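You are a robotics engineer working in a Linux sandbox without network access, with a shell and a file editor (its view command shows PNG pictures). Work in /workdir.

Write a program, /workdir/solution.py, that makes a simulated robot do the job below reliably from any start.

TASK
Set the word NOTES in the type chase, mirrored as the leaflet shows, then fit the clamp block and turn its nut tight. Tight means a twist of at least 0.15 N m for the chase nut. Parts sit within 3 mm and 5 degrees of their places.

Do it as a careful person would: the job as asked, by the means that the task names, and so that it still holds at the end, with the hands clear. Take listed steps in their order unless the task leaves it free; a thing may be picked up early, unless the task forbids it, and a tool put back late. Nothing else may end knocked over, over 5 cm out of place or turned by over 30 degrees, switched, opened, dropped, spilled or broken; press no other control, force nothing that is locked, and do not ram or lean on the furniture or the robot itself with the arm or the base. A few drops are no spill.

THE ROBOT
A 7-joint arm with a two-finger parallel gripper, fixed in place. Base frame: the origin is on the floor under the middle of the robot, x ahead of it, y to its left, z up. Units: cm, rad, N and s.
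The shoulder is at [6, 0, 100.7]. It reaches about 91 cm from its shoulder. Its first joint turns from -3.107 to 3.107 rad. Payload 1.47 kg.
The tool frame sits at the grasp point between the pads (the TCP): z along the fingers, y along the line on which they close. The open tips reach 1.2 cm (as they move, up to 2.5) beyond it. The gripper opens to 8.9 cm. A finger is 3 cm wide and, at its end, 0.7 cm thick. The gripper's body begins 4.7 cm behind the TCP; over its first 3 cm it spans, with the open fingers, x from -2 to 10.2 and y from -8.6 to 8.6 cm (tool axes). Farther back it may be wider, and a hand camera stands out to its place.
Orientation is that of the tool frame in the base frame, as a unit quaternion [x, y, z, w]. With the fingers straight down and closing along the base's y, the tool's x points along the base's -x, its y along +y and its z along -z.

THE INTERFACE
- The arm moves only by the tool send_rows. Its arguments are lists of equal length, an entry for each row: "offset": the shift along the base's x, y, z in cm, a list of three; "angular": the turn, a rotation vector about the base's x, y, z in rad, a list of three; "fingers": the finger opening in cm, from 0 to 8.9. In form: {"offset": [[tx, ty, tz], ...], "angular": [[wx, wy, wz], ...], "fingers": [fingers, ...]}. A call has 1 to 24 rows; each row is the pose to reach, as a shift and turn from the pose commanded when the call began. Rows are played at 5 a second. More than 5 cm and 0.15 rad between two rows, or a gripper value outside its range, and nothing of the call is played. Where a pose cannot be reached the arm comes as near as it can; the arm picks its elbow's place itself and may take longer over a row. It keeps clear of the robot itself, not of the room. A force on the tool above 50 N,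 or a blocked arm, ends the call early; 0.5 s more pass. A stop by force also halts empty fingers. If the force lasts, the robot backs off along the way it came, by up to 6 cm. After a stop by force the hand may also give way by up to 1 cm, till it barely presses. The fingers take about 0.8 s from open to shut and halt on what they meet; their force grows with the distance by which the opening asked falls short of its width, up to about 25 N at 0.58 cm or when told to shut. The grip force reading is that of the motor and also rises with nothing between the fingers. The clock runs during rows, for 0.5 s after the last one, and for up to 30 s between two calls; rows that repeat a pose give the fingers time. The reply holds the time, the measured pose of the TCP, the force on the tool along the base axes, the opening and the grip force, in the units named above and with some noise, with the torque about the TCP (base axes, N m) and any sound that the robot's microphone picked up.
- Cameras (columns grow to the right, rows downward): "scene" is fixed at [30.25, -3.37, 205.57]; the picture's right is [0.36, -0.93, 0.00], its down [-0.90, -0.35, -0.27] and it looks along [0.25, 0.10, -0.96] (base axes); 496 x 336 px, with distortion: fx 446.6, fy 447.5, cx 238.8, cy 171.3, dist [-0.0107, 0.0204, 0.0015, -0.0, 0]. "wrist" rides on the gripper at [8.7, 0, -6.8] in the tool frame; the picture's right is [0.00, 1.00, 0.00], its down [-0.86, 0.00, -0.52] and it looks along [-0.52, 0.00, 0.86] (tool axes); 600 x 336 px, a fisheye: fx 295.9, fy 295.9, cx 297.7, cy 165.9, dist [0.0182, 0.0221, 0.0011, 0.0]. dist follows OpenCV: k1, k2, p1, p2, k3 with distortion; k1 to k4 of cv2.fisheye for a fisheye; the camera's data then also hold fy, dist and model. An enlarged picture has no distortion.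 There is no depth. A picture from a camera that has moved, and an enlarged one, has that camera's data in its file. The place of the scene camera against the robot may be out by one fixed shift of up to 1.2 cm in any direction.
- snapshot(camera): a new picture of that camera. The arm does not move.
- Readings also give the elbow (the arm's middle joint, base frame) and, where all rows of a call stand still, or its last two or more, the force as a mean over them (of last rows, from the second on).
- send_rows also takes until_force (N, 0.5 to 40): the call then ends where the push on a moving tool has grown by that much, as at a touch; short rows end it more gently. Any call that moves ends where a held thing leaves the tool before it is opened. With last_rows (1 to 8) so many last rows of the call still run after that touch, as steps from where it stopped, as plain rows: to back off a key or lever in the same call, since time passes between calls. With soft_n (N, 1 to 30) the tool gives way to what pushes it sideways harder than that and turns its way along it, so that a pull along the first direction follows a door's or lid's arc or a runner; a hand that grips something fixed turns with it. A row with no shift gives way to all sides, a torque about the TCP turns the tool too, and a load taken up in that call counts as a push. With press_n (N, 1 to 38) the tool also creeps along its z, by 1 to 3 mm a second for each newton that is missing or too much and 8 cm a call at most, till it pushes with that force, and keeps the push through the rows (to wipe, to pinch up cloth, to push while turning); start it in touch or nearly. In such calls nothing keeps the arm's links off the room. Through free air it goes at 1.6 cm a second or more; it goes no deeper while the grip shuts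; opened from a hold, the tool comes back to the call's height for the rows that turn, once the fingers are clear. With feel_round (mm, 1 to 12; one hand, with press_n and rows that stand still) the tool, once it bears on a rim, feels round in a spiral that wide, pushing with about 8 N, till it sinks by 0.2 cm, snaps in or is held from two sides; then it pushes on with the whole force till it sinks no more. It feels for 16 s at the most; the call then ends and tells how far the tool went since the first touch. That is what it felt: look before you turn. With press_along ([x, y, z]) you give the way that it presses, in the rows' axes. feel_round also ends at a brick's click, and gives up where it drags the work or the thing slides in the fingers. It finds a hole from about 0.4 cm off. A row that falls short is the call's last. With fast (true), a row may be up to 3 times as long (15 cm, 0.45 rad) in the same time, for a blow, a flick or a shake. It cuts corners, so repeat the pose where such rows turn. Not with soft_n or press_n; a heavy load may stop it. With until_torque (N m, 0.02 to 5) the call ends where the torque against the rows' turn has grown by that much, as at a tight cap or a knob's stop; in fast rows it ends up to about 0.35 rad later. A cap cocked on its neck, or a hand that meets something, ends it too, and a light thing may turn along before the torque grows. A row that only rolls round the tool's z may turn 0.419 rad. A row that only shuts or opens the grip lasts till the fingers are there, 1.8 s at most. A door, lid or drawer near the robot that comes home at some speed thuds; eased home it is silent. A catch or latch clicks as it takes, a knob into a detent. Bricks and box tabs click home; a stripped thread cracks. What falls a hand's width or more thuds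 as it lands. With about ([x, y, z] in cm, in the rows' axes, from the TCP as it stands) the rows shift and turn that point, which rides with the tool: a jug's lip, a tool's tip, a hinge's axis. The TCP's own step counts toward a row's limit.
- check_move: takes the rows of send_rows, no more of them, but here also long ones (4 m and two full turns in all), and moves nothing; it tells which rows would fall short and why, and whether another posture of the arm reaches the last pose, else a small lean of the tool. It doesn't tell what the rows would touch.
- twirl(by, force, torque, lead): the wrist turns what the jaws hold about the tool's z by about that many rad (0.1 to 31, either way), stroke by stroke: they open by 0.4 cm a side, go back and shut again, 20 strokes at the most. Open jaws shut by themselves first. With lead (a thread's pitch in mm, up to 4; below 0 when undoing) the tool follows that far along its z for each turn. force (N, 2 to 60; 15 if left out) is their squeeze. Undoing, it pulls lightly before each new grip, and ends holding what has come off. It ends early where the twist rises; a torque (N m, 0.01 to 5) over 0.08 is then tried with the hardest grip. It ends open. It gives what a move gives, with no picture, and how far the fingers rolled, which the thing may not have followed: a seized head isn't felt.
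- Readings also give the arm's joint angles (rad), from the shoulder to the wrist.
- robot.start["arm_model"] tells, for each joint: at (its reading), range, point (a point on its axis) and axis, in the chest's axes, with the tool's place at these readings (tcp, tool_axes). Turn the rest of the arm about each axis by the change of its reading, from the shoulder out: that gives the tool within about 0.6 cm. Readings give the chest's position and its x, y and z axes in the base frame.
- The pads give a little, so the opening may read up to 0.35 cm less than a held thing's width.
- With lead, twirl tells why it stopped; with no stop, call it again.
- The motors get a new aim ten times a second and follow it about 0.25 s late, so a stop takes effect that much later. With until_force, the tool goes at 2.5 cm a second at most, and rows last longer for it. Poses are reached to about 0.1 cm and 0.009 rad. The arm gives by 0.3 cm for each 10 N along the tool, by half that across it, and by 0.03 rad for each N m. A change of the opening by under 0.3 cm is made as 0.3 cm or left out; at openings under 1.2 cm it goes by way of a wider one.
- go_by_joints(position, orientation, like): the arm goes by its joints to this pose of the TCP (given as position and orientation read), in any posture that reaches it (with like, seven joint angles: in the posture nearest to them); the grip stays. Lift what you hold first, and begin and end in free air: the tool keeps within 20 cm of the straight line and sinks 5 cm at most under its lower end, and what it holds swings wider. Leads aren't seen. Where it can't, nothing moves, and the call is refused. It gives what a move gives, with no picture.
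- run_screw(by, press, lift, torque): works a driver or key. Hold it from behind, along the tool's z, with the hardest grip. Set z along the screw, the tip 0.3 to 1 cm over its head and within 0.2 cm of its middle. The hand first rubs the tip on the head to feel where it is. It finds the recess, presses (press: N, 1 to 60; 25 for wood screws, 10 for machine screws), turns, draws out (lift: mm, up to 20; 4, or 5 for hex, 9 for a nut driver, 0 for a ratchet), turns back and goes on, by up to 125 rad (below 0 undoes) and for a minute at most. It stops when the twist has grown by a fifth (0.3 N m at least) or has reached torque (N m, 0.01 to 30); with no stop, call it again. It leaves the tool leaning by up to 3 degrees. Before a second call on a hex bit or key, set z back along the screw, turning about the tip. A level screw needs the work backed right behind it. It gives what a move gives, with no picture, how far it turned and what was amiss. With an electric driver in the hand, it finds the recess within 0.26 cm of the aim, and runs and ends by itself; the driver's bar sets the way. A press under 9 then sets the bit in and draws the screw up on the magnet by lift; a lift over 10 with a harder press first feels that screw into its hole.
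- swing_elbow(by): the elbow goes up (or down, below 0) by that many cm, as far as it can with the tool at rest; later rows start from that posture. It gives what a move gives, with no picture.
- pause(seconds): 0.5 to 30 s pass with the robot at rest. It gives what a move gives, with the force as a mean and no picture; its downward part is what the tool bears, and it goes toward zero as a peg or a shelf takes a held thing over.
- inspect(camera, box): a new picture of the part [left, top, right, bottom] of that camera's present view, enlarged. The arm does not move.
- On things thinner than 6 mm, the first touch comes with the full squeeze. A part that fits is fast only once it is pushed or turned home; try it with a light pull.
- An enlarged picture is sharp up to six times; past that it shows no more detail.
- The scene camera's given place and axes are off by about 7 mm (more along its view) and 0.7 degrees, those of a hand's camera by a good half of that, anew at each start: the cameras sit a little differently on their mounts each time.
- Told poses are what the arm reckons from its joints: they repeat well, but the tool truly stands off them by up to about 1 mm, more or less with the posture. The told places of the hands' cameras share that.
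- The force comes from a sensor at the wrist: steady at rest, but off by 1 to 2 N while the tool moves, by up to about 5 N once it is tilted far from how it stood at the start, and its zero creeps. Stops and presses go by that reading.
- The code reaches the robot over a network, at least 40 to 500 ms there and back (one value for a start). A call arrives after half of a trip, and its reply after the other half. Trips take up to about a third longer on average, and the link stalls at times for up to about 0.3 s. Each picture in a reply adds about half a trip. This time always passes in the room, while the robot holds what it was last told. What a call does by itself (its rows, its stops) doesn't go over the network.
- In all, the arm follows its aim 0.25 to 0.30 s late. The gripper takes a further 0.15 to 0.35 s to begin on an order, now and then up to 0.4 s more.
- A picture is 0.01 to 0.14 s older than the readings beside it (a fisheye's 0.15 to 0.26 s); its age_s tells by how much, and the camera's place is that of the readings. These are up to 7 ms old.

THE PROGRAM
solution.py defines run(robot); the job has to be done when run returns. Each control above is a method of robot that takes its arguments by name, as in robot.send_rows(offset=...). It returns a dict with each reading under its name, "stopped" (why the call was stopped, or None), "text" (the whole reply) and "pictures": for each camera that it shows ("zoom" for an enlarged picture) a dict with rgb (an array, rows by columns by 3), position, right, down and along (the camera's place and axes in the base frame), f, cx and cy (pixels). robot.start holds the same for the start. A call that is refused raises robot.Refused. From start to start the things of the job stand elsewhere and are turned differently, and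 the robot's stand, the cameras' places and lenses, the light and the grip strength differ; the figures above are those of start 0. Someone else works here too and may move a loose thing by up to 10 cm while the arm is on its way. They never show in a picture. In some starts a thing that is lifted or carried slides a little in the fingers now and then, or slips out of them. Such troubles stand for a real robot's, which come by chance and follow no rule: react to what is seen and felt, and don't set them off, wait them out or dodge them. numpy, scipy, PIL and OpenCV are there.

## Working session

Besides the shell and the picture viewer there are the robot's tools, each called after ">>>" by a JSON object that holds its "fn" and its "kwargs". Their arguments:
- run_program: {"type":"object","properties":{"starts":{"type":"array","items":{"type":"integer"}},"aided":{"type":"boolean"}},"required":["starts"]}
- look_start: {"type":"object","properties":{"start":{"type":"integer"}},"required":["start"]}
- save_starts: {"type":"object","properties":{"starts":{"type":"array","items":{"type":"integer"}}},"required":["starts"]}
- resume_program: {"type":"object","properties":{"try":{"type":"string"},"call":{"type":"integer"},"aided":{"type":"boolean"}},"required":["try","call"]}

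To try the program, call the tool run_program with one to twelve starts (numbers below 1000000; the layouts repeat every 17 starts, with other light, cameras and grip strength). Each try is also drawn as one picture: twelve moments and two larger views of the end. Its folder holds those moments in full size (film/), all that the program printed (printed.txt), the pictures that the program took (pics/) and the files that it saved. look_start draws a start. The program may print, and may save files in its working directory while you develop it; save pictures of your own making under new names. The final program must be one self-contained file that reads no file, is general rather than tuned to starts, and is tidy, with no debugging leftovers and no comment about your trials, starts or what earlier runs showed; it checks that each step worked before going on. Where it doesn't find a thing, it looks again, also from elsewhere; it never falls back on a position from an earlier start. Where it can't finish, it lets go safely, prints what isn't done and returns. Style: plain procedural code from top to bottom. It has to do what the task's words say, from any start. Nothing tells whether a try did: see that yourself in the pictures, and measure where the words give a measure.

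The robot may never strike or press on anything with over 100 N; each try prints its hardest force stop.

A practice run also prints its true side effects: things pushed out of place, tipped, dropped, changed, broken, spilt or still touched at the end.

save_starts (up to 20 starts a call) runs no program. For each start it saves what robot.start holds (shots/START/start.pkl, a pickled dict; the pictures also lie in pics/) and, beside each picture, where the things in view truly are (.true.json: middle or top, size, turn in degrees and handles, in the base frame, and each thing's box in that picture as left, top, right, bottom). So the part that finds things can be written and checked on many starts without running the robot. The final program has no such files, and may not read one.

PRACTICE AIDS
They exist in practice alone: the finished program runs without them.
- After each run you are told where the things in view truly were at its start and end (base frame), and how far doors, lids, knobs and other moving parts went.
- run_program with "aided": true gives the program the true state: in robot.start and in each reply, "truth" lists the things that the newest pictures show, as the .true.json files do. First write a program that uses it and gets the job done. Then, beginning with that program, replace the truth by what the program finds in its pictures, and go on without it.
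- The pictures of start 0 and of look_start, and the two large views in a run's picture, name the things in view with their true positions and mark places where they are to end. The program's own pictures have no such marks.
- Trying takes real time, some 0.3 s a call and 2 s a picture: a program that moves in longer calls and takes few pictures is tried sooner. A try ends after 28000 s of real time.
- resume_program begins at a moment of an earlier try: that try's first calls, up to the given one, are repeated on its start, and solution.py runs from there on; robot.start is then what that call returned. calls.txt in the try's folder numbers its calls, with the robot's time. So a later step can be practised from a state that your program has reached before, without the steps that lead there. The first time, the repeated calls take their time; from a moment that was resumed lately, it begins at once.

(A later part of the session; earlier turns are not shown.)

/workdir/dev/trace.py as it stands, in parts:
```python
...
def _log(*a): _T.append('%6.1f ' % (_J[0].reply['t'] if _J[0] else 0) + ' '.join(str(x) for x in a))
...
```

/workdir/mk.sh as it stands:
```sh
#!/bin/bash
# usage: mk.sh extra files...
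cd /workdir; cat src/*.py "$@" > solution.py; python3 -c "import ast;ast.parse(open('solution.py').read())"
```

>>> {"fn": "run_program", "kwargs": {"starts": [127,128,129,130,131,132,133,134,135]}}

```text
start 127: the program ran to its end; ended at 619 s after 296 calls; force stops 0; side effects: none; picture: runs/043_start127/film.png
truly, at the start (base frame, cm): letter s type middle [76.1, 12.4, 75.7], turned -96.0 degrees; letter e type middle [70.8, 25.5, 75.7], turned -96.0 degrees; letter t type middle [77.1, 22.4, 75.7], turned -96.0 degrees; letter o type middle [69.8, 15.6, 75.7], turned -96.0 degrees; letter n type middle [69.3, 10.6, 75.7], turned -96.0 degrees; clamp block middle [72.2, -30.9, 75.5], turned -46.0 degrees; chase nut middle [54.2, -14.4, 74.7], turned -84.0 degrees; letter m type middle [70.3, 20.5, 75.7], turned -96.0 degrees; type tray middle [73.3, 17.7, 74.5], turned -96.0 degrees; letter h type middle [76.6, 17.4, 75.7], turned -96.0 degrees
truly, at the end (base frame, cm): letter s type middle [70.8, -0.1, 77.6], turned -90.0 degrees; letter e type middle [70.8, -1.4, 77.6], turned -90.0 degrees; letter t type middle [70.8, -2.9, 77.6], turned -90.0 degrees; letter o type middle [70.8, -4.6, 77.6], turned -90.0 degrees; letter n type middle [70.7, -6.4, 77.6], turned -90.0 degrees; clamp block middle [70.7, -10.4, 76.5], turned -90.0 degrees; chase nut middle [70.7, -11.9, 76.5], turned -91.0 degrees; type chase middle [70.8, -7.0, 75.8], turned -90.0 degrees; leaflet middle [96.5, -3.7, 87.3], turned -93.0 degrees; letter h type middle [76.6, 17.4, 75.7], turned -96.0 degrees; type tray middle [73.3, 17.7, 74.5], turned -96.0 degrees; letter m type middle [70.3, 20.5, 75.7], turned -96.0 degrees
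The nut has slipped out of the fingers.
NOTES is set and clamped; the nut took 0.26 N m.

start 128: the program ran to its end; ended at 533 s after 272 calls; force stops 0; side effects: none; picture: runs/043_start128/film.png
truly, at the start (base frame, cm): letter s type middle [59.1, 23.3, 75.7], turned -80.0 degrees; letter e type middle [50.5, 34.6, 75.7], turned -80.0 degrees; letter t type middle [57.4, 33.2, 75.7], turned -80.0 degrees; letter o type middle [52.2, 24.7, 75.7], turned -80.0 degrees; letter n type middle [53.0, 19.8, 75.7], turned -80.0 degrees; clamp block middle [53.3, -2.2, 75.5], turned -124.0 degrees; chase nut middle [63.6, -24.0, 74.7], turned 102.0 degrees; letter m type middle [51.3, 29.6, 75.7], turned -80.0 degrees; type tray middle [55.0, 27.7, 74.5], turned -80.0 degrees; type chase middle [65.8, 3.0, 75.8], turned -90.0 degrees
truly, at the end (base frame, cm): letter s type middle [65.8, 9.9, 77.6], turned -91.0 degrees; letter e type middle [65.7, 8.5, 77.6], turned -90.0 degrees; letter t type middle [65.7, 7.1, 77.6], turned -90.0 degrees; letter o type middle [65.7, 5.4, 77.6], turned -90.0 degrees; letter n type middle [65.7, 3.6, 77.6], turned -90.0 degrees; clamp block middle [65.7, -0.4, 76.5], turned -90.0 degrees; chase nut middle [65.7, -2.0, 76.5], turned 92.0 degrees; type chase middle [65.7, 3.0, 75.8], turned -91.0 degrees; leaflet middle [91.2, -6.9, 87.3], turned -94.0 degrees; letter h type middle [58.3, 28.3, 75.7], turned -80.0 degrees; type tray middle [55.0, 27.7, 74.5], turned -80.0 degrees; letter m type middle [51.3, 29.6, 75.7], turned -80.0 degrees
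NOTES is set and clamped; the nut took 0.32 N m.

start 129: the program ran to its end; ended at 615 s after 266 calls; force stops 0; side effects: none; picture: runs/043_start129/film.png
truly, at the start (base frame, cm): letter s type middle [65.0, 27.3, 75.7], turned -78.0 degrees; letter e type middle [56.0, 38.2, 75.7], turned -78.0 degrees; letter t type middle [62.9, 37.1, 75.7], turned -78.0 degrees; letter o type middle [58.0, 28.4, 75.7], turned -78.0 degrees; letter n type middle [59.0, 23.5, 75.7], turned -78.0 degrees; clamp block middle [57.0, -9.3, 75.5], turned 67.0 degrees; chase nut middle [69.2, -12.3, 74.7], turned 168.0 degrees
truly, at the end (base frame, cm): letter s type middle [65.8, 9.8, 77.6], turned -90.0 degrees; letter e type middle [65.8, 8.5, 77.6], turned -90.0 degrees; letter t type middle [65.8, 7.0, 77.6], turned -90.0 degrees; letter o type middle [65.7, 5.3, 77.6], turned -90.0 degrees; letter n type middle [65.8, 3.6, 77.6], turned -90.0 degrees; clamp block middle [65.7, -0.4, 76.5], turned -90.0 degrees; chase nut middle [65.7, -2.0, 76.5], turned 155.0 degrees; type chase middle [65.8, 3.0, 75.8], turned -90.0 degrees; leaflet middle [85.2, -4.0, 87.3], turned -88.0 degrees; letter h type middle [64.0, 32.2, 75.7], turned -78.0 degrees; type tray middle [60.7, 31.5, 74.5], turned -78.0 degrees; letter m type middle [57.0, 33.3, 75.7], turned -78.0 degrees
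NOTES is set and clamped; the nut took 0.30 N m.

start 130: the program ran to its end; ended at 682 s after 328 calls; force stops 0; side effects: none; picture: runs/043_start130/film.png
truly, at the start (base frame, cm): letter s type middle [35.9, 55.1, 75.7], turned -53.0 degrees; letter e type middle [23.1, 61.1, 75.7], turned -53.0 degrees; letter t type middle [29.9, 63.1, 75.7], turned -53.0 degrees; letter o type middle [29.1, 53.1, 75.7], turned -53.0 degrees; letter n type middle [32.1, 49.1, 75.7], turned -53.0 degrees; clamp block middle [58.4, 21.8, 75.5], turned -146.0 degrees; chase nut middle [79.4, 38.8, 74.7], turned -118.0 degrees; letter m type middle [26.1, 57.1, 75.7], turned -53.0 degrees; type tray middle [30.3, 57.1, 74.5], turned -53.0 degrees; letter h type middle [32.9, 59.1, 75.7], turned -53.0 degrees
truly, at the end (base frame, cm): letter s type middle [46.6, 46.4, 77.6], turned -45.0 degrees; letter e type middle [47.5, 45.4, 77.6], turned -45.0 degrees; letter t type middle [48.6, 44.4, 77.6], turned -45.0 degrees; letter o type middle [49.8, 43.2, 77.6], turned -45.0 degrees; letter n type middle [51.0, 41.9, 77.6], turned -45.0 degrees; clamp block middle [53.8, 39.1, 76.5], turned -45.0 degrees; chase nut middle [54.9, 38.0, 76.5], turned -102.0 degrees; type chase middle [51.5, 41.5, 75.8], turned -45.0 degrees; leaflet middle [64.8, 61.5, 87.3], turned -48.0 degrees; letter h type middle [32.9, 59.1, 75.7], turned -53.0 degrees; type tray middle [30.3, 57.1, 74.5], turned -53.0 degrees; letter m type middle [26.1, 57.1, 75.7], turned -53.0 degrees
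The nut has slipped out of the fingers.
NOTES is set and clamped; the nut took 0.23 N m.

start 131: the program ran to its end; ended at 594 s after 277 calls; force stops 0; side effects: none; picture: runs/043_start131/film.png
truly, at the start (base frame, cm): letter s type middle [51.4, 23.6, 75.7], turned -95.0 degrees; letter e type middle [45.9, 36.6, 75.7], turned -95.0 degrees; letter t type middle [52.3, 33.6, 75.7], turned -95.0 degrees; letter o type middle [45.1, 26.7, 75.7], turned -95.0 degrees; letter n type middle [44.6, 21.7, 75.7], turned -95.0 degrees; clamp block middle [51.3, 4.7, 75.5], turned -56.0 degrees; chase nut middle [62.4, -17.5, 74.7], turned 110.0 degrees; type chase middle [60.8, 3.0, 75.8], turned -90.0 degrees
truly, at the end (base frame, cm): letter s type middle [60.8, 9.9, 77.6], turned -90.0 degrees; letter e type middle [60.8, 8.6, 77.6], turned -90.0 degrees; letter t type middle [60.7, 7.1, 77.6], turned -90.0 degrees; letter o type middle [60.7, 5.4, 77.6], turned -90.0 degrees; letter n type middle [60.8, 3.6, 77.6], turned -90.0 degrees; clamp block middle [60.7, -0.3, 76.5], turned -90.0 degrees; chase nut middle [60.7, -1.9, 76.5], turned 98.0 degrees; type chase middle [60.8, 3.0, 75.8], turned -90.0 degrees; leaflet middle [81.4, 8.9, 87.3], turned -74.0 degrees; letter h type middle [51.9, 28.6, 75.7], turned -95.0 degrees; type tray middle [48.6, 28.9, 74.5], turned -95.0 degrees; letter m type middle [45.5, 31.6, 75.7], turned -95.0 degrees
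NOTES is set and clamped; the nut took 0.33 N m.

start 132: the program ran to its end; ended at 635 s after 320 calls; force stops 0; side effects: none; picture: runs/043_start132/film.png
truly, at the start (base frame, cm): letter s type middle [61.2, 20.0, 75.7], turned -101.0 degrees; letter e type middle [57.1, 33.5, 75.7], turned -101.0 degrees; letter t type middle [63.1, 29.8, 75.7], turned -101.0 degrees; letter o type middle [55.2, 23.7, 75.7], turned -101.0 degrees; letter n type middle [54.3, 18.8, 75.7], turned -101.0 degrees; clamp block middle [47.4, 2.4, 75.5], turned 0.0 degrees; chase nut middle [67.8, 2.2, 74.7], turned -165.0 degrees; letter m type middle [56.2, 28.6, 75.7], turned -101.0 degrees; type tray middle [58.9, 25.5, 74.5], turned -101.0 degrees; letter h type middle [62.2, 24.9, 75.7], turned -101.0 degrees; type chase middle [60.8, -2.0, 75.8], turned -90.0 degrees
truly, at the end (base frame, cm): letter s type middle [60.8, 4.9, 77.6], turned -90.0 degrees; letter e type middle [60.8, 3.5, 77.6], turned -90.0 degrees; letter t type middle [60.8, 2.1, 77.6], turned -90.0 degrees; letter o type middle [60.8, 0.4, 77.6], turned -90.0 degrees; letter n type middle [60.7, -1.4, 77.6], turned -90.0 degrees; clamp block middle [60.8, -5.4, 76.5], turned -91.0 degrees; chase nut middle [60.8, -7.0, 76.5], turned -167.0 degrees; type chase middle [60.8, -2.0, 75.8], turned -90.0 degrees; leaflet middle [82.5, -2.8, 87.3], turned -92.0 degrees; letter h type middle [62.2, 24.9, 75.7], turned -101.0 degrees; type tray middle [58.9, 25.5, 74.5], turned -101.0 degrees; letter m type middle [56.2, 28.6, 75.7], turned -101.0 degrees
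The type S is not where it was seen.
NOTES is set and clamped; the nut took 0.25 N m.

start 133: the program ran to its end; ended at 570 s after 263 calls; force stops 0; side effects: none; picture: runs/043_start133/film.png
truly, at the start (base frame, cm): letter s type middle [57.1, 29.2, 75.7], turned -112.0 degrees; letter e type middle [55.7, 43.3, 75.7], turned -112.0 degrees; letter t type middle [60.9, 38.4, 75.7], turned -112.0 degrees; letter o type middle [51.9, 34.0, 75.7], turned -112.0 degrees; letter n type middle [50.0, 29.4, 75.7], turned -112.0 degrees; clamp block middle [39.5, 9.4, 75.5], turned -68.0 degrees; chase nut middle [64.9, -3.5, 74.7], turned -137.0 degrees; type chase middle [55.8, 8.0, 75.8], turned -90.0 degrees; leaflet middle [80.2, 1.6, 87.3], turned -88.0 degrees
truly, at the end (base frame, cm): letter s type middle [55.8, 14.9, 77.6], turned -90.0 degrees; letter e type middle [55.8, 13.5, 77.6], turned -90.0 degrees; letter t type middle [55.8, 12.1, 77.6], turned -90.0 degrees; letter o type middle [55.8, 10.4, 77.6], turned -90.0 degrees; letter n type middle [55.8, 8.6, 77.6], turned -90.0 degrees; clamp block middle [55.7, 4.6, 76.5], turned -90.0 degrees; chase nut middle [55.8, 3.0, 76.5], turned -151.0 degrees; type chase middle [55.8, 8.0, 75.8], turned -90.0 degrees; leaflet middle [80.2, 1.6, 87.3], turned -88.0 degrees; letter h type middle [59.0, 33.8, 75.7], turned -112.0 degrees; type tray middle [55.9, 35.1, 74.5], turned -112.0 degrees; letter m type middle [53.8, 38.6, 75.7], turned -112.0 degrees
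NOTES is set and clamped; the nut took 0.35 N m.

start 134: the program ran to its end; ended at 687 s after 318 calls; force stops 0; side effects: none; picture: runs/043_start134/film.png
truly, at the start (base frame, cm): letter s type middle [64.8, 12.6, 75.7], turned -106.0 degrees; letter e type middle [61.8, 26.4, 75.7], turned -106.0 degrees; letter t type middle [67.5, 22.2, 75.7], turned -106.0 degrees; letter o type middle [59.1, 16.8, 75.7], turned -106.0 degrees; letter n type middle [57.7, 12.0, 75.7], turned -106.0 degrees; clamp block middle [64.3, -29.4, 75.5], turned 94.0 degrees; chase nut middle [58.5, -24.0, 74.7], turned 76.0 degrees; letter m type middle [60.4, 21.6, 75.7], turned -106.0 degrees; type tray middle [62.9, 18.3, 74.5], turned -106.0 degrees; letter h type middle [66.1, 17.4, 75.7], turned -106.0 degrees
truly, at the end (base frame, cm): letter s type middle [60.8, -0.1, 77.6], turned -90.0 degrees; letter e type middle [60.8, -1.4, 77.6], turned -90.0 degrees; letter t type middle [60.8, -2.9, 77.6], turned -90.0 degrees; letter o type middle [60.8, -4.6, 77.6], turned -90.0 degrees; letter n type middle [60.8, -6.4, 77.6], turned -90.0 degrees; clamp block middle [60.8, -10.3, 76.5], turned -89.0 degrees; chase nut middle [60.8, -11.9, 76.5], turned 53.0 degrees; type chase middle [60.8, -7.0, 75.8], turned -90.0 degrees; leaflet middle [87.8, -5.9, 87.3], turned -91.0 degrees; letter h type middle [66.1, 17.4, 75.7], turned -106.0 degrees; type tray middle [62.9, 18.3, 74.5], turned -106.0 degrees; letter m type middle [60.4, 21.6, 75.7], turned -106.0 degrees
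The type T has slipped out of the fingers.
The type N is not where it was seen.
NOTES is set and clamped; the nut took 0.22 N m.

start 135: the program ran to its end; ended at 567 s after 267 calls; force stops 0; side effects: none; picture: runs/043_start135/film.png
truly, at the start (base frame, cm): letter s type middle [65.2, 14.6, 75.7], turned -98.0 degrees; letter e type middle [60.4, 27.9, 75.7], turned -98.0 degrees; letter t type middle [66.6, 24.5, 75.7], turned -98.0 degrees; letter o type middle [59.0, 18.0, 75.7], turned -98.0 degrees; letter n type middle [58.3, 13.0, 75.7], turned -98.0 degrees; clamp block middle [66.9, -22.9, 75.5], turned -59.0 degrees; chase nut middle [57.0, -0.7, 74.7], turned -86.0 degrees; letter m type middle [59.7, 22.9, 75.7], turned -98.0 degrees; type tray middle [62.6, 20.0, 74.5], turned -98.0 degrees; letter h type middle [65.9, 19.5, 75.7], turned -98.0 degrees
truly, at the end (base frame, cm): letter s type middle [65.8, -0.2, 77.6], turned -90.0 degrees; letter e type middle [65.7, -1.5, 77.6], turned -90.0 degrees; letter t type middle [65.8, -3.0, 77.6], turned -90.0 degrees; letter o type middle [65.7, -4.7, 77.6], turned -90.0 degrees; letter n type middle [65.7, -6.4, 77.6], turned -90.0 degrees; clamp block middle [65.7, -10.4, 76.5], turned -90.0 degrees; chase nut middle [65.7, -12.0, 76.5], turned -99.0 degrees; type chase middle [65.8, -7.0, 75.8], turned -90.0 degrees; leaflet middle [84.7, -0.4, 87.3], turned -91.0 degrees; letter h type middle [65.9, 19.5, 75.7], turned -98.0 degrees; type tray middle [62.6, 20.0, 74.5], turned -98.0 degrees; letter m type middle [59.7, 22.9, 75.7], turned -98.0 degrees
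NOTES is set and clamped; the nut took 0.28 N m.
```

>>> {"fn": "run_program", "kwargs": {"starts": [119,120,121,122,123,124,125,126]}}

```text
start 119: the program ran to its end; ended at 589 s after 283 calls; force stops 1, the hardest at 50 N; side effects: none; picture: runs/044_start119/film.png
truly, at the start (base frame, cm): letter s type middle [73.6, 22.7, 75.7], turned -77.0 degrees; letter e type middle [64.5, 33.5, 75.7], turned -77.0 degrees; letter t type middle [71.4, 32.5, 75.7], turned -77.0 degrees; letter o type middle [66.6, 23.7, 75.7], turned -77.0 degrees; letter n type middle [67.7, 18.9, 75.7], turned -77.0 degrees; clamp block middle [75.7, -20.6, 75.5], turned 28.0 degrees; chase nut middle [68.0, -15.9, 74.7], turned 85.0 degrees; letter m type middle [65.5, 28.6, 75.7], turned -77.0 degrees; type chase middle [65.8, -2.0, 75.8], turned -90.0 degrees; type tray middle [69.3, 26.9, 74.5], turned -77.0 degrees; letter h type middle [72.5, 27.6, 75.7], turned -77.0 degrees
truly, at the end (base frame, cm): letter s type middle [65.8, 4.9, 77.6], turned -90.0 degrees; letter e type middle [65.8, 3.5, 77.6], turned -90.0 degrees; letter t type middle [65.8, 2.1, 77.6], turned -90.0 degrees; letter o type middle [65.7, 0.4, 77.6], turned -90.0 degrees; letter n type middle [65.7, -1.4, 77.6], turned -90.0 degrees; clamp block middle [65.7, -5.4, 76.5], turned -90.0 degrees; chase nut middle [65.7, -7.0, 76.5], turned 73.0 degrees; type chase middle [65.8, -2.0, 75.8], turned -90.0 degrees; leaflet middle [93.2, 0.1, 87.3], turned -91.0 degrees; type tray middle [69.3, 26.9, 74.5], turned -77.0 degrees; letter h type middle [72.5, 27.6, 75.7], turned -77.0 degrees; letter m type middle [65.5, 28.6, 75.7], turned -77.0 degrees
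The type O is not where it was seen.
NOTES is set and clamped; the nut took 0.29 N m.

start 120: the program ran to its end; ended at 658 s after 305 calls; force stops 0; side effects: none; picture: runs/044_start120/film.png
truly, at the start (base frame, cm): letter s type middle [70.1, 22.4, 75.7], turned -101.0 degrees; letter e type middle [65.9, 35.9, 75.7], turned -101.0 degrees; letter t type middle [72.0, 32.2, 75.7], turned -101.0 degrees; letter o type middle [64.0, 26.1, 75.7], turned -101.0 degrees; letter n type middle [63.1, 21.2, 75.7], turned -101.0 degrees; clamp block middle [73.8, -6.0, 75.5], turned -44.0 degrees; chase nut middle [64.2, -13.2, 74.7], turned -137.0 degrees; letter m type middle [65.0, 31.0, 75.7], turned -101.0 degrees; type tray middle [67.8, 27.9, 74.5], turned -101.0 degrees; letter h type middle [71.0, 27.3, 75.7], turned -101.0 degrees; type chase middle [65.8, 3.0, 75.8], turned -90.0 degrees
truly, at the end (base frame, cm): letter s type middle [65.8, 9.8, 77.6], turned -90.0 degrees; letter e type middle [65.8, 8.5, 77.6], turned -90.0 degrees; letter t type middle [65.7, 7.0, 77.6], turned -90.0 degrees; letter o type middle [65.7, 5.3, 77.6], turned -90.0 degrees; letter n type middle [65.8, 3.6, 77.6], turned -90.0 degrees; clamp block middle [65.7, -0.4, 76.5], turned -90.0 degrees; chase nut middle [65.7, -2.0, 76.5], turned -122.0 degrees; type chase middle [65.7, 3.0, 75.8], turned -91.0 degrees; leaflet middle [91.9, -4.7, 87.3], turned -89.0 degrees; letter h type middle [71.0, 27.3, 75.7], turned -101.0 degrees; type tray middle [67.8, 27.9, 74.5], turned -101.0 degrees; letter m type middle [65.0, 31.0, 75.7], turned -101.0 degrees
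The type S has slipped out of the fingers.
The nut has slipped out of the fingers.
NOTES is set and clamped; the nut took 0.25 N m.

start 121: the program ran to its end; ended at 627 s after 343 calls; force stops 0; side effects: none; picture: runs/044_start121/film.png
truly, at the start (base frame, cm): letter s type middle [50.2, 19.0, 75.7], turned -60.0 degrees; letter e type middle [38.3, 26.6, 75.7], turned -60.0 degrees; letter t type middle [45.3, 27.7, 75.7], turned -60.0 degrees; letter o type middle [43.3, 17.9, 75.7], turned -60.0 degrees; letter n type middle [45.7, 13.6, 75.7], turned -60.0 degrees; clamp block middle [46.0, -21.1, 75.5], turned -24.0 degrees; chase nut middle [59.8, -9.8, 74.7], turned 74.0 degrees; type chase middle [50.8, -2.0, 75.8], turned -90.0 degrees; letter m type middle [40.8, 22.2, 75.7], turned -60.0 degrees; letter h type middle [47.8, 23.3, 75.7], turned -60.0 degrees; type tray middle [44.9, 21.7, 74.5], turned -60.0 degrees; leaflet middle [76.8, -0.7, 87.3], turned -89.0 degrees
truly, at the end (base frame, cm): letter s type middle [50.8, 4.9, 77.6], turned -91.0 degrees; letter e type middle [50.7, 3.5, 77.6], turned -91.0 degrees; letter t type middle [50.7, 2.1, 77.6], turned -91.0 degrees; letter o type middle [50.7, 0.4, 77.6], turned -91.0 degrees; letter n type middle [50.7, -1.4, 77.6], turned -91.0 degrees; clamp block middle [50.7, -5.4, 76.5], turned -92.0 degrees; chase nut middle [50.7, -7.0, 76.5], turned 49.0 degrees; type chase middle [50.7, -2.0, 75.8], turned -91.0 degrees; leaflet middle [76.8, -0.7, 87.3], turned -89.0 degrees; type tray middle [44.9, 21.7, 74.5], turned -60.0 degrees; letter h type middle [47.8, 23.3, 75.7], turned -60.0 degrees; letter m type middle [40.8, 22.2, 75.7], turned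 -60.0 degrees
The type S is not where it was seen.
NOTES is set and clamped; the nut took 0.34 N m.

start 122: the program ran to its end; ended at 626 s after 315 calls; force stops 0; side effects: none; picture: runs/044_start122/film.png
truly, at the start (base frame, cm): letter s type middle [63.2, 24.8, 75.7], turned -104.0 degrees; letter e type middle [59.9, 38.6, 75.7], turned -104.0 degrees; letter t type middle [65.7, 34.5, 75.7], turned -104.0 degrees; letter o type middle [57.4, 28.9, 75.7], turned -104.0 degrees; letter n type middle [56.2, 24.0, 75.7], turned -104.0 degrees; clamp block middle [64.2, -8.8, 75.5], turned -149.0 degrees; chase nut middle [78.4, 11.7, 74.7], turned 31.0 degrees; type chase middle [70.8, 8.0, 75.8], turned -90.0 degrees; letter m type middle [58.7, 33.7, 75.7], turned -104.0 degrees; type tray middle [61.2, 30.5, 74.5], turned -104.0 degrees; letter h type middle [64.4, 29.7, 75.7], turned -104.0 degrees
truly, at the end (base frame, cm): letter s type middle [70.8, 14.9, 77.6], turned -90.0 degrees; letter e type middle [70.8, 13.5, 77.6], turned -90.0 degrees; letter t type middle [70.8, 12.1, 77.6], turned -90.0 degrees; letter o type middle [70.8, 10.4, 77.6], turned -90.0 degrees; letter n type middle [70.7, 8.6, 77.6], turned -90.0 degrees; clamp block middle [70.7, 4.6, 76.5], turned -90.0 degrees; chase nut middle [70.7, 3.0, 76.5], turned 135.0 degrees; type chase middle [70.8, 8.0, 75.8], turned -90.0 degrees; leaflet middle [95.6, 5.7, 87.3], turned -91.0 degrees; letter h type middle [64.4, 29.7, 75.7], turned -104.0 degrees; type tray middle [61.2, 30.5, 74.5], turned -104.0 degrees; letter m type middle [58.7, 33.7, 75.7], turned -104.0 degrees
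The type T has slipped out of the fingers.
NOTES is set and clamped; the nut took 0.28 N m.

start 123: the program ran to its end; ended at 577 s after 295 calls; force stops 0; side effects: none; picture: runs/044_start123/film.png
truly, at the start (base frame, cm): letter s type middle [76.5, 10.1, 75.7], turned -74.0 degrees; letter e type middle [66.7, 20.3, 75.7], turned -74.0 degrees; letter t type middle [73.7, 19.7, 75.7], turned -74.0 degrees; letter o type middle [69.5, 10.7, 75.7], turned -74.0 degrees; letter n type middle [70.8, 5.9, 75.7], turned -74.0 degrees; clamp block middle [56.0, 3.5, 75.5], turned -122.0 degrees; chase nut middle [58.0, -13.3, 74.7], turned 170.0 degrees; letter m type middle [68.1, 15.5, 75.7], turned -74.0 degrees
truly, at the end (base frame, cm): letter s type middle [70.8, -5.1, 77.6], turned -90.0 degrees; letter e type middle [70.8, -6.4, 77.6], turned -90.0 degrees; letter t type middle [70.8, -7.9, 77.6], turned -90.0 degrees; letter o type middle [70.8, -9.6, 77.6], turned -90.0 degrees; letter n type middle [70.8, -11.4, 77.6], turned -90.0 degrees; clamp block middle [70.7, -15.4, 76.5], turned -90.0 degrees; chase nut middle [70.7, -16.9, 76.5], turned 158.0 degrees; type chase middle [70.8, -12.0, 75.8], turned -90.0 degrees; leaflet middle [87.5, -22.7, 87.3], turned -92.0 degrees; type tray middle [71.9, 14.0, 74.5], turned -74.0 degrees; letter h type middle [75.1, 14.9, 75.7], turned -74.0 degrees; letter m type middle [68.1, 15.5, 75.7], turned -74.0 degrees
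NOTES is set and clamped; the nut took 0.26 N m.

start 124: the program ran to its end; ended at 593 s after 299 calls; force stops 0; side effects: none; picture: runs/044_start124/film.png
truly, at the start (base frame, cm): letter s type middle [59.3, 17.0, 75.7], turned -59.0 degrees; letter e type middle [47.2, 24.3, 75.7], turned -59.0 degrees; letter t type middle [54.2, 25.5, 75.7], turned -59.0 degrees; letter o type middle [52.4, 15.7, 75.7], turned -59.0 degrees; letter n type middle [54.9, 11.4, 75.7], turned -59.0 degrees; clamp block middle [62.1, -28.2, 75.5], turned -139.0 degrees; chase nut middle [49.9, -10.0, 74.7], turned 16.0 degrees; letter m type middle [49.8, 20.0, 75.7], turned -59.0 degrees; letter h type middle [56.7, 21.2, 75.7], turned -59.0 degrees; type tray middle [53.9, 19.5, 74.5], turned -59.0 degrees; green display notebook middle [5.0, 72.5, 84.1], turned 0.0 degrees
truly, at the end (base frame, cm): letter s type middle [60.8, -0.1, 77.6], turned -90.0 degrees; letter e type middle [60.8, -1.4, 77.6], turned -90.0 degrees; letter t type middle [60.8, -2.9, 77.6], turned -90.0 degrees; letter o type middle [60.8, -4.6, 77.6], turned -90.0 degrees; letter n type middle [60.8, -6.4, 77.6], turned -90.0 degrees; clamp block middle [60.8, -10.4, 76.5], turned -90.0 degrees; chase nut middle [60.8, -11.9, 76.5], turned 5.0 degrees; type chase middle [60.8, -7.0, 75.8], turned -90.0 degrees; leaflet middle [83.2, -0.9, 87.3], turned -76.0 degrees; type tray middle [53.9, 19.5, 74.5], turned -59.0 degrees; letter h type middle [56.7, 21.2, 75.7], turned -59.0 degrees; letter m type middle [49.8, 20.0, 75.7], turned -59.0 degrees
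The type O is not where it was seen.
NOTES is set and clamped; the nut took 0.30 N m.

start 125: the program ran to its end; ended at 724 s after 348 calls; force stops 0; side effects: none; picture: runs/044_start125/film.png
truly, at the start (base frame, cm): letter s type middle [62.7, 16.3, 75.7], turned -87.0 degrees; letter e type middle [55.3, 28.4, 75.7], turned -87.0 degrees; letter t type middle [62.1, 26.3, 75.7], turned -87.0 degrees; letter o type middle [55.9, 18.4, 75.7], turned -87.0 degrees; letter n type middle [56.2, 13.4, 75.7], turned -87.0 degrees; clamp block middle [70.1, -2.9, 75.5], turned -124.0 degrees; chase nut middle [45.1, -10.3, 74.7], turned -43.0 degrees; letter m type middle [55.6, 23.4, 75.7], turned -87.0 degrees; type tray middle [59.1, 21.1, 74.5], turned -87.0 degrees; letter h type middle [62.4, 21.3, 75.7], turned -87.0 degrees
truly, at the end (base frame, cm): letter s type middle [60.8, 4.9, 77.6], turned -90.0 degrees; letter e type middle [60.8, 3.5, 77.6], turned -90.0 degrees; letter t type middle [60.8, 2.1, 77.6], turned -90.0 degrees; letter o type middle [60.8, 0.4, 77.6], turned -90.0 degrees; letter n type middle [60.8, -1.4, 77.6], turned -90.0 degrees; clamp block middle [60.8, -5.4, 76.5], turned -90.0 degrees; chase nut middle [60.8, -7.0, 76.5], turned -59.0 degrees; type chase middle [60.8, -2.0, 75.8], turned -90.0 degrees; leaflet middle [86.0, -3.3, 87.3], turned -89.0 degrees; letter h type middle [62.4, 21.3, 75.7], turned -87.0 degrees; type tray middle [59.1, 21.1, 74.5], turned -87.0 degrees; letter m type middle [55.6, 23.4, 75.7], turned -87.0 degrees
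The type E has slipped out of the fingers.
NOTES is set and clamped; the nut took 0.38 N m.

start 126: the program ran to its end; ended at 600 s after 306 calls; force stops 0; side effects: none; picture: runs/044_start126/film.png
truly, at the start (base frame, cm): letter s type middle [54.4, 12.0, 75.7], turned -94.0 degrees; letter e type middle [48.6, 24.9, 75.7], turned -94.0 degrees; letter t type middle [55.1, 22.0, 75.7], turned -94.0 degrees; letter o type middle [48.0, 14.9, 75.7], turned -94.0 degrees; letter n type middle [47.6, 9.9, 75.7], turned -94.0 degrees; clamp block middle [57.3, -34.2, 75.5], turned 90.0 degrees; chase nut middle [71.4, -4.8, 74.7], turned -156.0 degrees; letter m type middle [48.3, 19.9, 75.7], turned -94.0 degrees; type tray middle [51.4, 17.2, 74.5], turned -94.0 degrees; letter h type middle [54.7, 17.0, 75.7], turned -94.0 degrees
truly, at the end (base frame, cm): letter s type middle [60.8, -0.1, 77.6], turned -90.0 degrees; letter e type middle [60.8, -1.4, 77.6], turned -90.0 degrees; letter t type middle [60.7, -2.9, 77.6], turned -90.0 degrees; letter o type middle [60.7, -4.6, 77.6], turned -90.0 degrees; letter n type middle [60.7, -6.4, 77.6], turned -90.0 degrees; clamp block middle [60.7, -10.3, 76.5], turned -90.0 degrees; chase nut middle [60.7, -11.9, 76.5], turned -172.0 degrees; type chase middle [60.8, -7.0, 75.8], turned -90.0 degrees; leaflet middle [86.0, -3.7, 87.3], turned -91.0 degrees; type tray middle [51.4, 17.2, 74.5], turned -94.0 degrees
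The type S is not where it was seen.
NOTES is set and clamped; the nut took 0.28 N m.
```

```bash
cd /workdir && cat runs/044_start119/printed.txt; cat runs/044_start119/calls.txt | awk '{printf "%s:%s(%.1f)%s ", $1, $2, $2-p, ($4=="send_rows"?"":$4); p=$2; if (NF>4) printf "[%s]", $0}' | fold -w 220; echo; ls runs/044_start119/pics | grep png | tr '\n' ' '
```

```text
The type O is not where it was seen.
NOTES is set and clamped; the nut took 0.29 N m.
1:3.4(3.4) 2:4.5(1.1) 3:5.6(1.1)swing_elbow 4:8.9(3.3)go_by_joints 5:10.0(1.1) 6:11.1(1.1)swing_elbow 7:13.0(1.9) 8:13.1(0.1)inspect 9:15.1(2.0) 10:15.2(0.1)snapshot 11:17.3(2.1) 12:17.4(0.1)snapshot 13:20.0(2.6) 14:21.5
(1.5)go_by_joints 15:22.6(1.1) 16:23.8(1.2)swing_elbow 17:23.9(0.1)snapshot 18:24.3(0.4)inspect 19:26.2(1.9)inspect 20:27.5(1.3)inspect 21:28.5(1.0)inspect 22:29.7(1.2)inspect 23:30.9(1.2)inspect 24:32.1(1.2)inspect 25:3
3.2(1.1)inspect 26:34.5(1.3)inspect 27:35.7(1.2)inspect 28:39.1(3.4) 29:40.4(1.3)go_by_joints 30:41.5(1.1) 31:42.6(1.1)swing_elbow 32:42.7(0.1)snapshot 33:44.3(1.6)inspect 34:47.7(3.4) 35:49.6(1.9)go_by_joints 36:50.6(1.
0) 37:50.7(0.1)snapshot 38:52.3(1.6)inspect 39:55.7(3.4) 40:59.6(3.9)go_by_joints 41:61.2(1.6) 42:61.4(0.2)inspect 43:64.9(3.5) 44:65.0(0.1)inspect 45:68.8(3.8) 46:68.9(0.1)inspect 47:70.8(1.9) 48:73.2(2.4) 49:75.1(1.9) 
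50:76.7(1.6) 51:76.8(0.1)inspect 52:80.0(3.2) 53:80.1(0.1)inspect 54:82.9(2.8) 55:84.2(1.3) 56:88.1(3.9) 57:89.4(1.3) 58:92.0(2.6) 59:93.6(1.6) 60:95.3(1.7) 61:95.4(0.1)inspect 62:98.7(3.3) 63:100.2(1.5) 64:100.3(0.1)ins
pect 65:102.2(1.9) 66:104.7(2.5) 67:106.5(1.8) 68:108.2(1.7) 69:108.3(0.1)inspect 70:112.3(4.0) 71:112.3(0.0)inspect 72:115.1(2.8) 73:116.4(1.3) 74:120.3(3.9) 75:122.1(1.8) 76:125.0(2.9) 77:126.9(1.9) 78:128.5(1.6) 79:12
8.6(0.1)inspect 80:132.0(3.4) 81:133.7(1.7) 82:133.7(0.0)inspect 83:135.6(1.9) 84:137.8(2.2) 85:139.7(1.9) 86:141.4(1.7) 87:141.5(0.1)inspect 88:145.3(3.8) 89:145.4(0.1)inspect 90:148.2(2.8) 91:149.5(1.3) 92:153.4(3.9) 9
3:154.7(1.3) 94:157.0(2.3) 95:158.6(1.6) 96:160.3(1.7) 97:160.4(0.1)inspect 98:166.2(5.8) 99:167.7(1.5) 100:167.8(0.1)inspect 101:170.7(2.9) 102:173.4(2.7)go_by_joints 103:175.0(1.6) 104:175.1(0.1)snapshot 105:176.3(1.2)
inspect 106:177.1(0.8)inspect 107:177.9(0.8)inspect 108:178.7(0.8)inspect 109:179.5(0.8)inspect 110:185.7(6.2) 111:185.8(0.1)inspect 112:191.8(6.0) 113:192.8(1.0) 114:194.3(1.5) 115:195.6(1.3) 116:198.1(2.5) 117:199.9(1.
8) 118:201.6(1.7) 119:201.7(0.1)inspect 120:205.0(3.3) 121:205.0(0.0)inspect 122:207.9(2.9) 123:209.2(1.3) 124:213.3(4.1) 125:214.6(1.3) 126:217.1(2.5) 127:218.7(1.6) 128:220.4(1.7) 129:220.7(0.3)inspect 130:226.2(5.5) 1
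31:227.7(1.5) 132:227.8(0.1)inspect 133:233.9(6.1) 134:234.9(1.0) 135:236.5(1.6) 136:237.7(1.2) 137:240.2(2.5) 138:242.0(1.8) 139:243.7(1.7) 140:243.8(0.1)inspect 141:247.1(3.3) 142:247.2(0.1)inspect 143:250.0(2.8) 144:2
51.2(1.2) 145:255.2(4.0) 146:256.4(1.2) 147:259.4(3.0) 148:261.1(1.7) 149:262.7(1.6) 150:262.8(0.1)inspect 151:265.4(2.6) 152:265.5(0.1)inspect 153:269.1(3.6) 154:269.2(0.1)inspect 155:272.6(3.4) 156:272.7(0.1)inspect 15
7:278.2(5.5) 158:279.1(0.9) 159:279.2(0.1)inspect 160:281.4(2.2) 161:283.9(2.5)go_by_joints 162:285.9(2.0) 163:286.0(0.1)snapshot 164:287.0(1.0)inspect 165:288.6(1.6)inspect 166:296.0(7.4) 167:297.2(1.2) 168:297.3(0.1)in
spect 169:299.2(1.9) 170:301.7(2.5) 171:303.6(1.9) 172:305.2(1.6) 173:305.3(0.1)inspect 174:311.3(6.0) 175:314.2(2.9) 176:314.3(0.1)inspect 177:317.6(3.3) 178:322.0(4.4) 179:323.4(1.4) 180:328.7(5.3) 181:330.0(1.3) 182:3
31.9(1.9) 183:333.6(1.7) 184:335.2(1.6) 185:335.4(0.2)inspect 186:337.7(2.3) 187:339.7(2.0) 188:339.8(0.1)inspect 189:341.6(1.8) 190:344.0(2.4) 191:345.9(1.9) 192:347.5(1.6) 193:347.6(0.1)inspect 194:350.3(2.7) 195:350.4
(0.1)inspect 196:353.6(3.2) 197:354.8(1.2) 198:357.5(2.7) 199:359.2(1.7) 200:360.8(1.6) 201:360.9(0.1)inspect 202:362.5(1.6) 203:365.2(2.7) 204:366.9(1.7) 205:369.1(2.2) 206:370.8(1.7) 207:374.9(4.1) 208:376.5(1.6) 209:3
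81.0(4.5) 210:382.6(1.6) 211:387.5(4.9) 212:389.2(1.7) 213:393.7(4.5) 214:395.6(1.9) 215:399.7(4.1) 216:401.3(1.6) 217:405.8(4.5) 218:407.4(1.6) 219:412.1(4.7) 220:414.0(1.9) 221:418.4(4.4) 222:420.3(1.9) 223:424.3(4.0) 
224:426.0(1.7) 225:430.5(4.5) 226:432.1(1.6) 227:436.2(4.1) 228:437.6(1.4) 229:442.1(4.5) 230:443.9(1.8) 231:448.0(4.1) 232:449.6(1.6) 233:454.1(4.5) 234:455.8(1.7) 235:460.2(4.4) 236:461.9(1.7) 237:466.3(4.4) 238:468.3(
2.0) 239:473.2(4.9) 240:474.8(1.6) 241:479.3(4.5) 242:480.9(1.6) 243:485.0(4.1) 244:486.7(1.7) 245:491.2(4.5) 246:493.0(1.8) 247:497.5(4.5) 248:499.1(1.6) 249:503.6(4.5) 250:505.2(1.6) 251:509.7(4.5) 252:511.3(1.6) 253:5
15.8(4.5) 254:517.6(1.8) 255:522.1(4.5) 256:523.6(1.5) 257:528.0(4.4) 258:529.7(1.7) 259:533.7(4.0) 260:535.4(1.7) 261:539.8(4.4) 262:541.5(1.7) 263:545.6(4.1) 264:547.2(1.6) 265:551.7(4.5) 266:553.6(1.9) 267:557.9(4.3) 
268:559.6(1.7) 269:564.0(4.4) 270:565.7(1.7) 271:566.7(1.0) 272:568.4(1.7) 273:570.3(1.9) 274:571.9(1.6) 275:572.0(0.1)inspect 276:575.5(3.5) 277:575.6(0.1)inspect 278:579.0(3.4) 279:579.1(0.1)inspect 280:584.6(5.5) 281:
585.5(0.9) 282:585.6(0.1)inspect 283:588.7(3.1) 
000_scene.png 000_wrist.png 010_zoom.png 012_wrist.png 015_wrist.png 021_wrist.png 022_zoom.png 023_zoom.png 024_zoom.png 025_zoom.png 027_zoom.png 028_zoom.png 029_zoom.png 030_zoom.png 031_zoom.png 033_zoom.png 039_wrist.png 040_zoom.png 045_wrist.png 046_zoom.png 052_zoom.png 054_zoom.png 057_zoom.png 063_zoom.png 065_zoom.png 076_zoom.png 080_zoom.png 086_zoom.png 089_zoom.png 099_zoom.png 103_zoom.png 109_zoom.png 111_zoom.png 121_zoom.png 125_zoom.png 129_wrist.png 130_zoom.png 131_zoom.png 133_zoom.png 134_zoom.png 135_zoom.png 137_zoom.png 146_zoom.png 149_zoom.png 158_zoom.png 161_zoom.png 170_zoom.png 173_zoom.png 182_zoom.png 184_zoom.png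 186_zoom.png 188_zoom.png 192_zoom.png 196_wrist.png 197_zoom.png 198_zoom.png 202_zoom.png 207_zoom.png 211_zoom.png 221_zoom.png 224_zoom.png 229_zoom.png 232_zoom.png 238_zoom.png 321_zoom.png 323_zoom.png 325_zoom.png 328_zoom.png 
```

View /workdir/runs/044_start119/film.png

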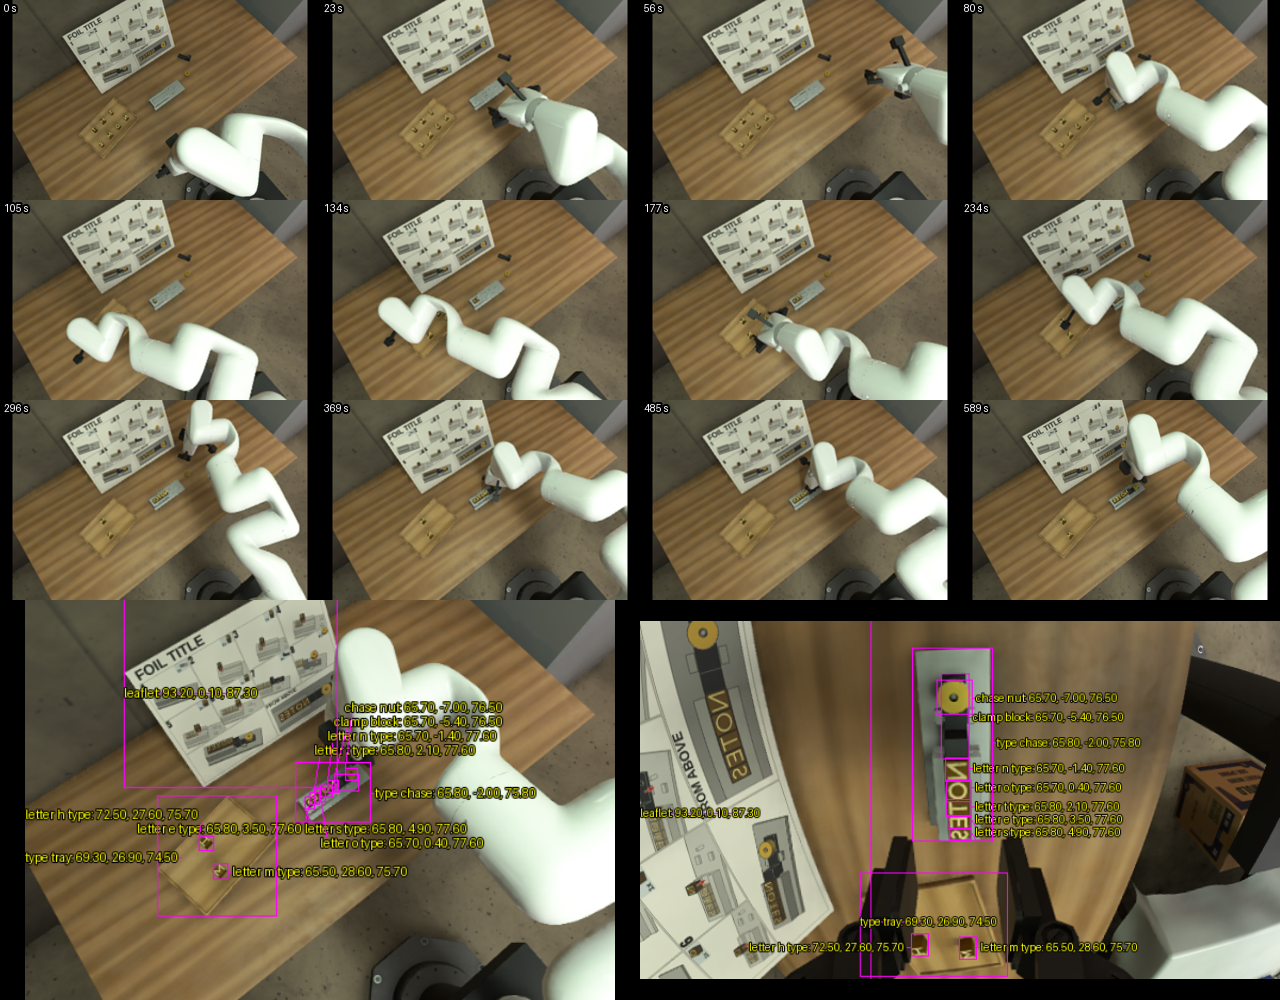

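```bash
cd /workdir && cat > dev/force.py <<'E'

import traceback
class _Rb(_Rb):
    def __getattr__(s, n):
        f = super().__getattr__(n)
        if n in ('start', 'Refused'): return f
        def g(**k):
            r = f(**k); st = r.get('stopped') if isinstance(r, dict) else None
            F = norm(r.get('wrist_force', [0])) if isinstance(r, dict) else 0
            if (st and 'asked' not in st) or F > 12: _log('FORCE', n, st, r['wrist_force'], r['position'], r['grip_width'], [x.name for x in traceback.extract_stack() if x.name not in ('g', 'play')][-5:])
            return r
        return g
E
./mk.sh dev/trace.py dev/force.py
```

```text
(no output)
```

>>> {"fn": "run_program", "kwargs": {"starts": [119]}}

```text
start 119: the program ran to its end; ended at 721 s after 346 calls; force stops 9, the hardest at 50 N; side effects: none; picture: runs/045_start119/film.png
truly, at the start (base frame, cm): letter s type middle [73.6, 22.7, 75.7], turned -77.0 degrees; letter e type middle [64.5, 33.5, 75.7], turned -77.0 degrees; letter t type middle [71.4, 32.5, 75.7], turned -77.0 degrees; letter o type middle [66.6, 23.7, 75.7], turned -77.0 degrees; letter n type middle [67.7, 18.9, 75.7], turned -77.0 degrees; clamp block middle [75.7, -20.6, 75.5], turned 28.0 degrees; chase nut middle [68.0, -15.9, 74.7], turned 85.0 degrees; letter m type middle [65.5, 28.6, 75.7], turned -77.0 degrees; type chase middle [65.8, -2.0, 75.8], turned -90.0 degrees; type tray middle [69.3, 26.9, 74.5], turned -77.0 degrees; letter h type middle [72.5, 27.6, 75.7], turned -77.0 degrees
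truly, at the end (base frame, cm): letter s type middle [65.4, 4.9, 77.6], turned -89.0 degrees; letter e type middle [65.4, 3.6, 77.6], turned -89.0 degrees; letter t type middle [65.4, 2.1, 77.6], turned -89.0 degrees; letter o type middle [65.5, 0.4, 77.6], turned -89.0 degrees; letter n type middle [65.5, -1.4, 77.6], turned -89.0 degrees; clamp block middle [65.6, -5.3, 76.5], turned -89.0 degrees; chase nut middle [65.7, -6.9, 76.5], turned 72.0 degrees; type chase middle [65.6, -2.0, 75.8], turned -89.0 degrees; leaflet middle [93.2, 0.1, 87.3], turned -91.0 degrees; type tray middle [69.3, 26.9, 74.5], turned -77.0 degrees; letter h type middle [72.5, 27.6, 75.7], turned -77.0 degrees; letter m type middle [65.5, 28.6, 75.7], turned -77.0 degrees
NOTES is set and clamped; the nut took 0.30 N m.
```

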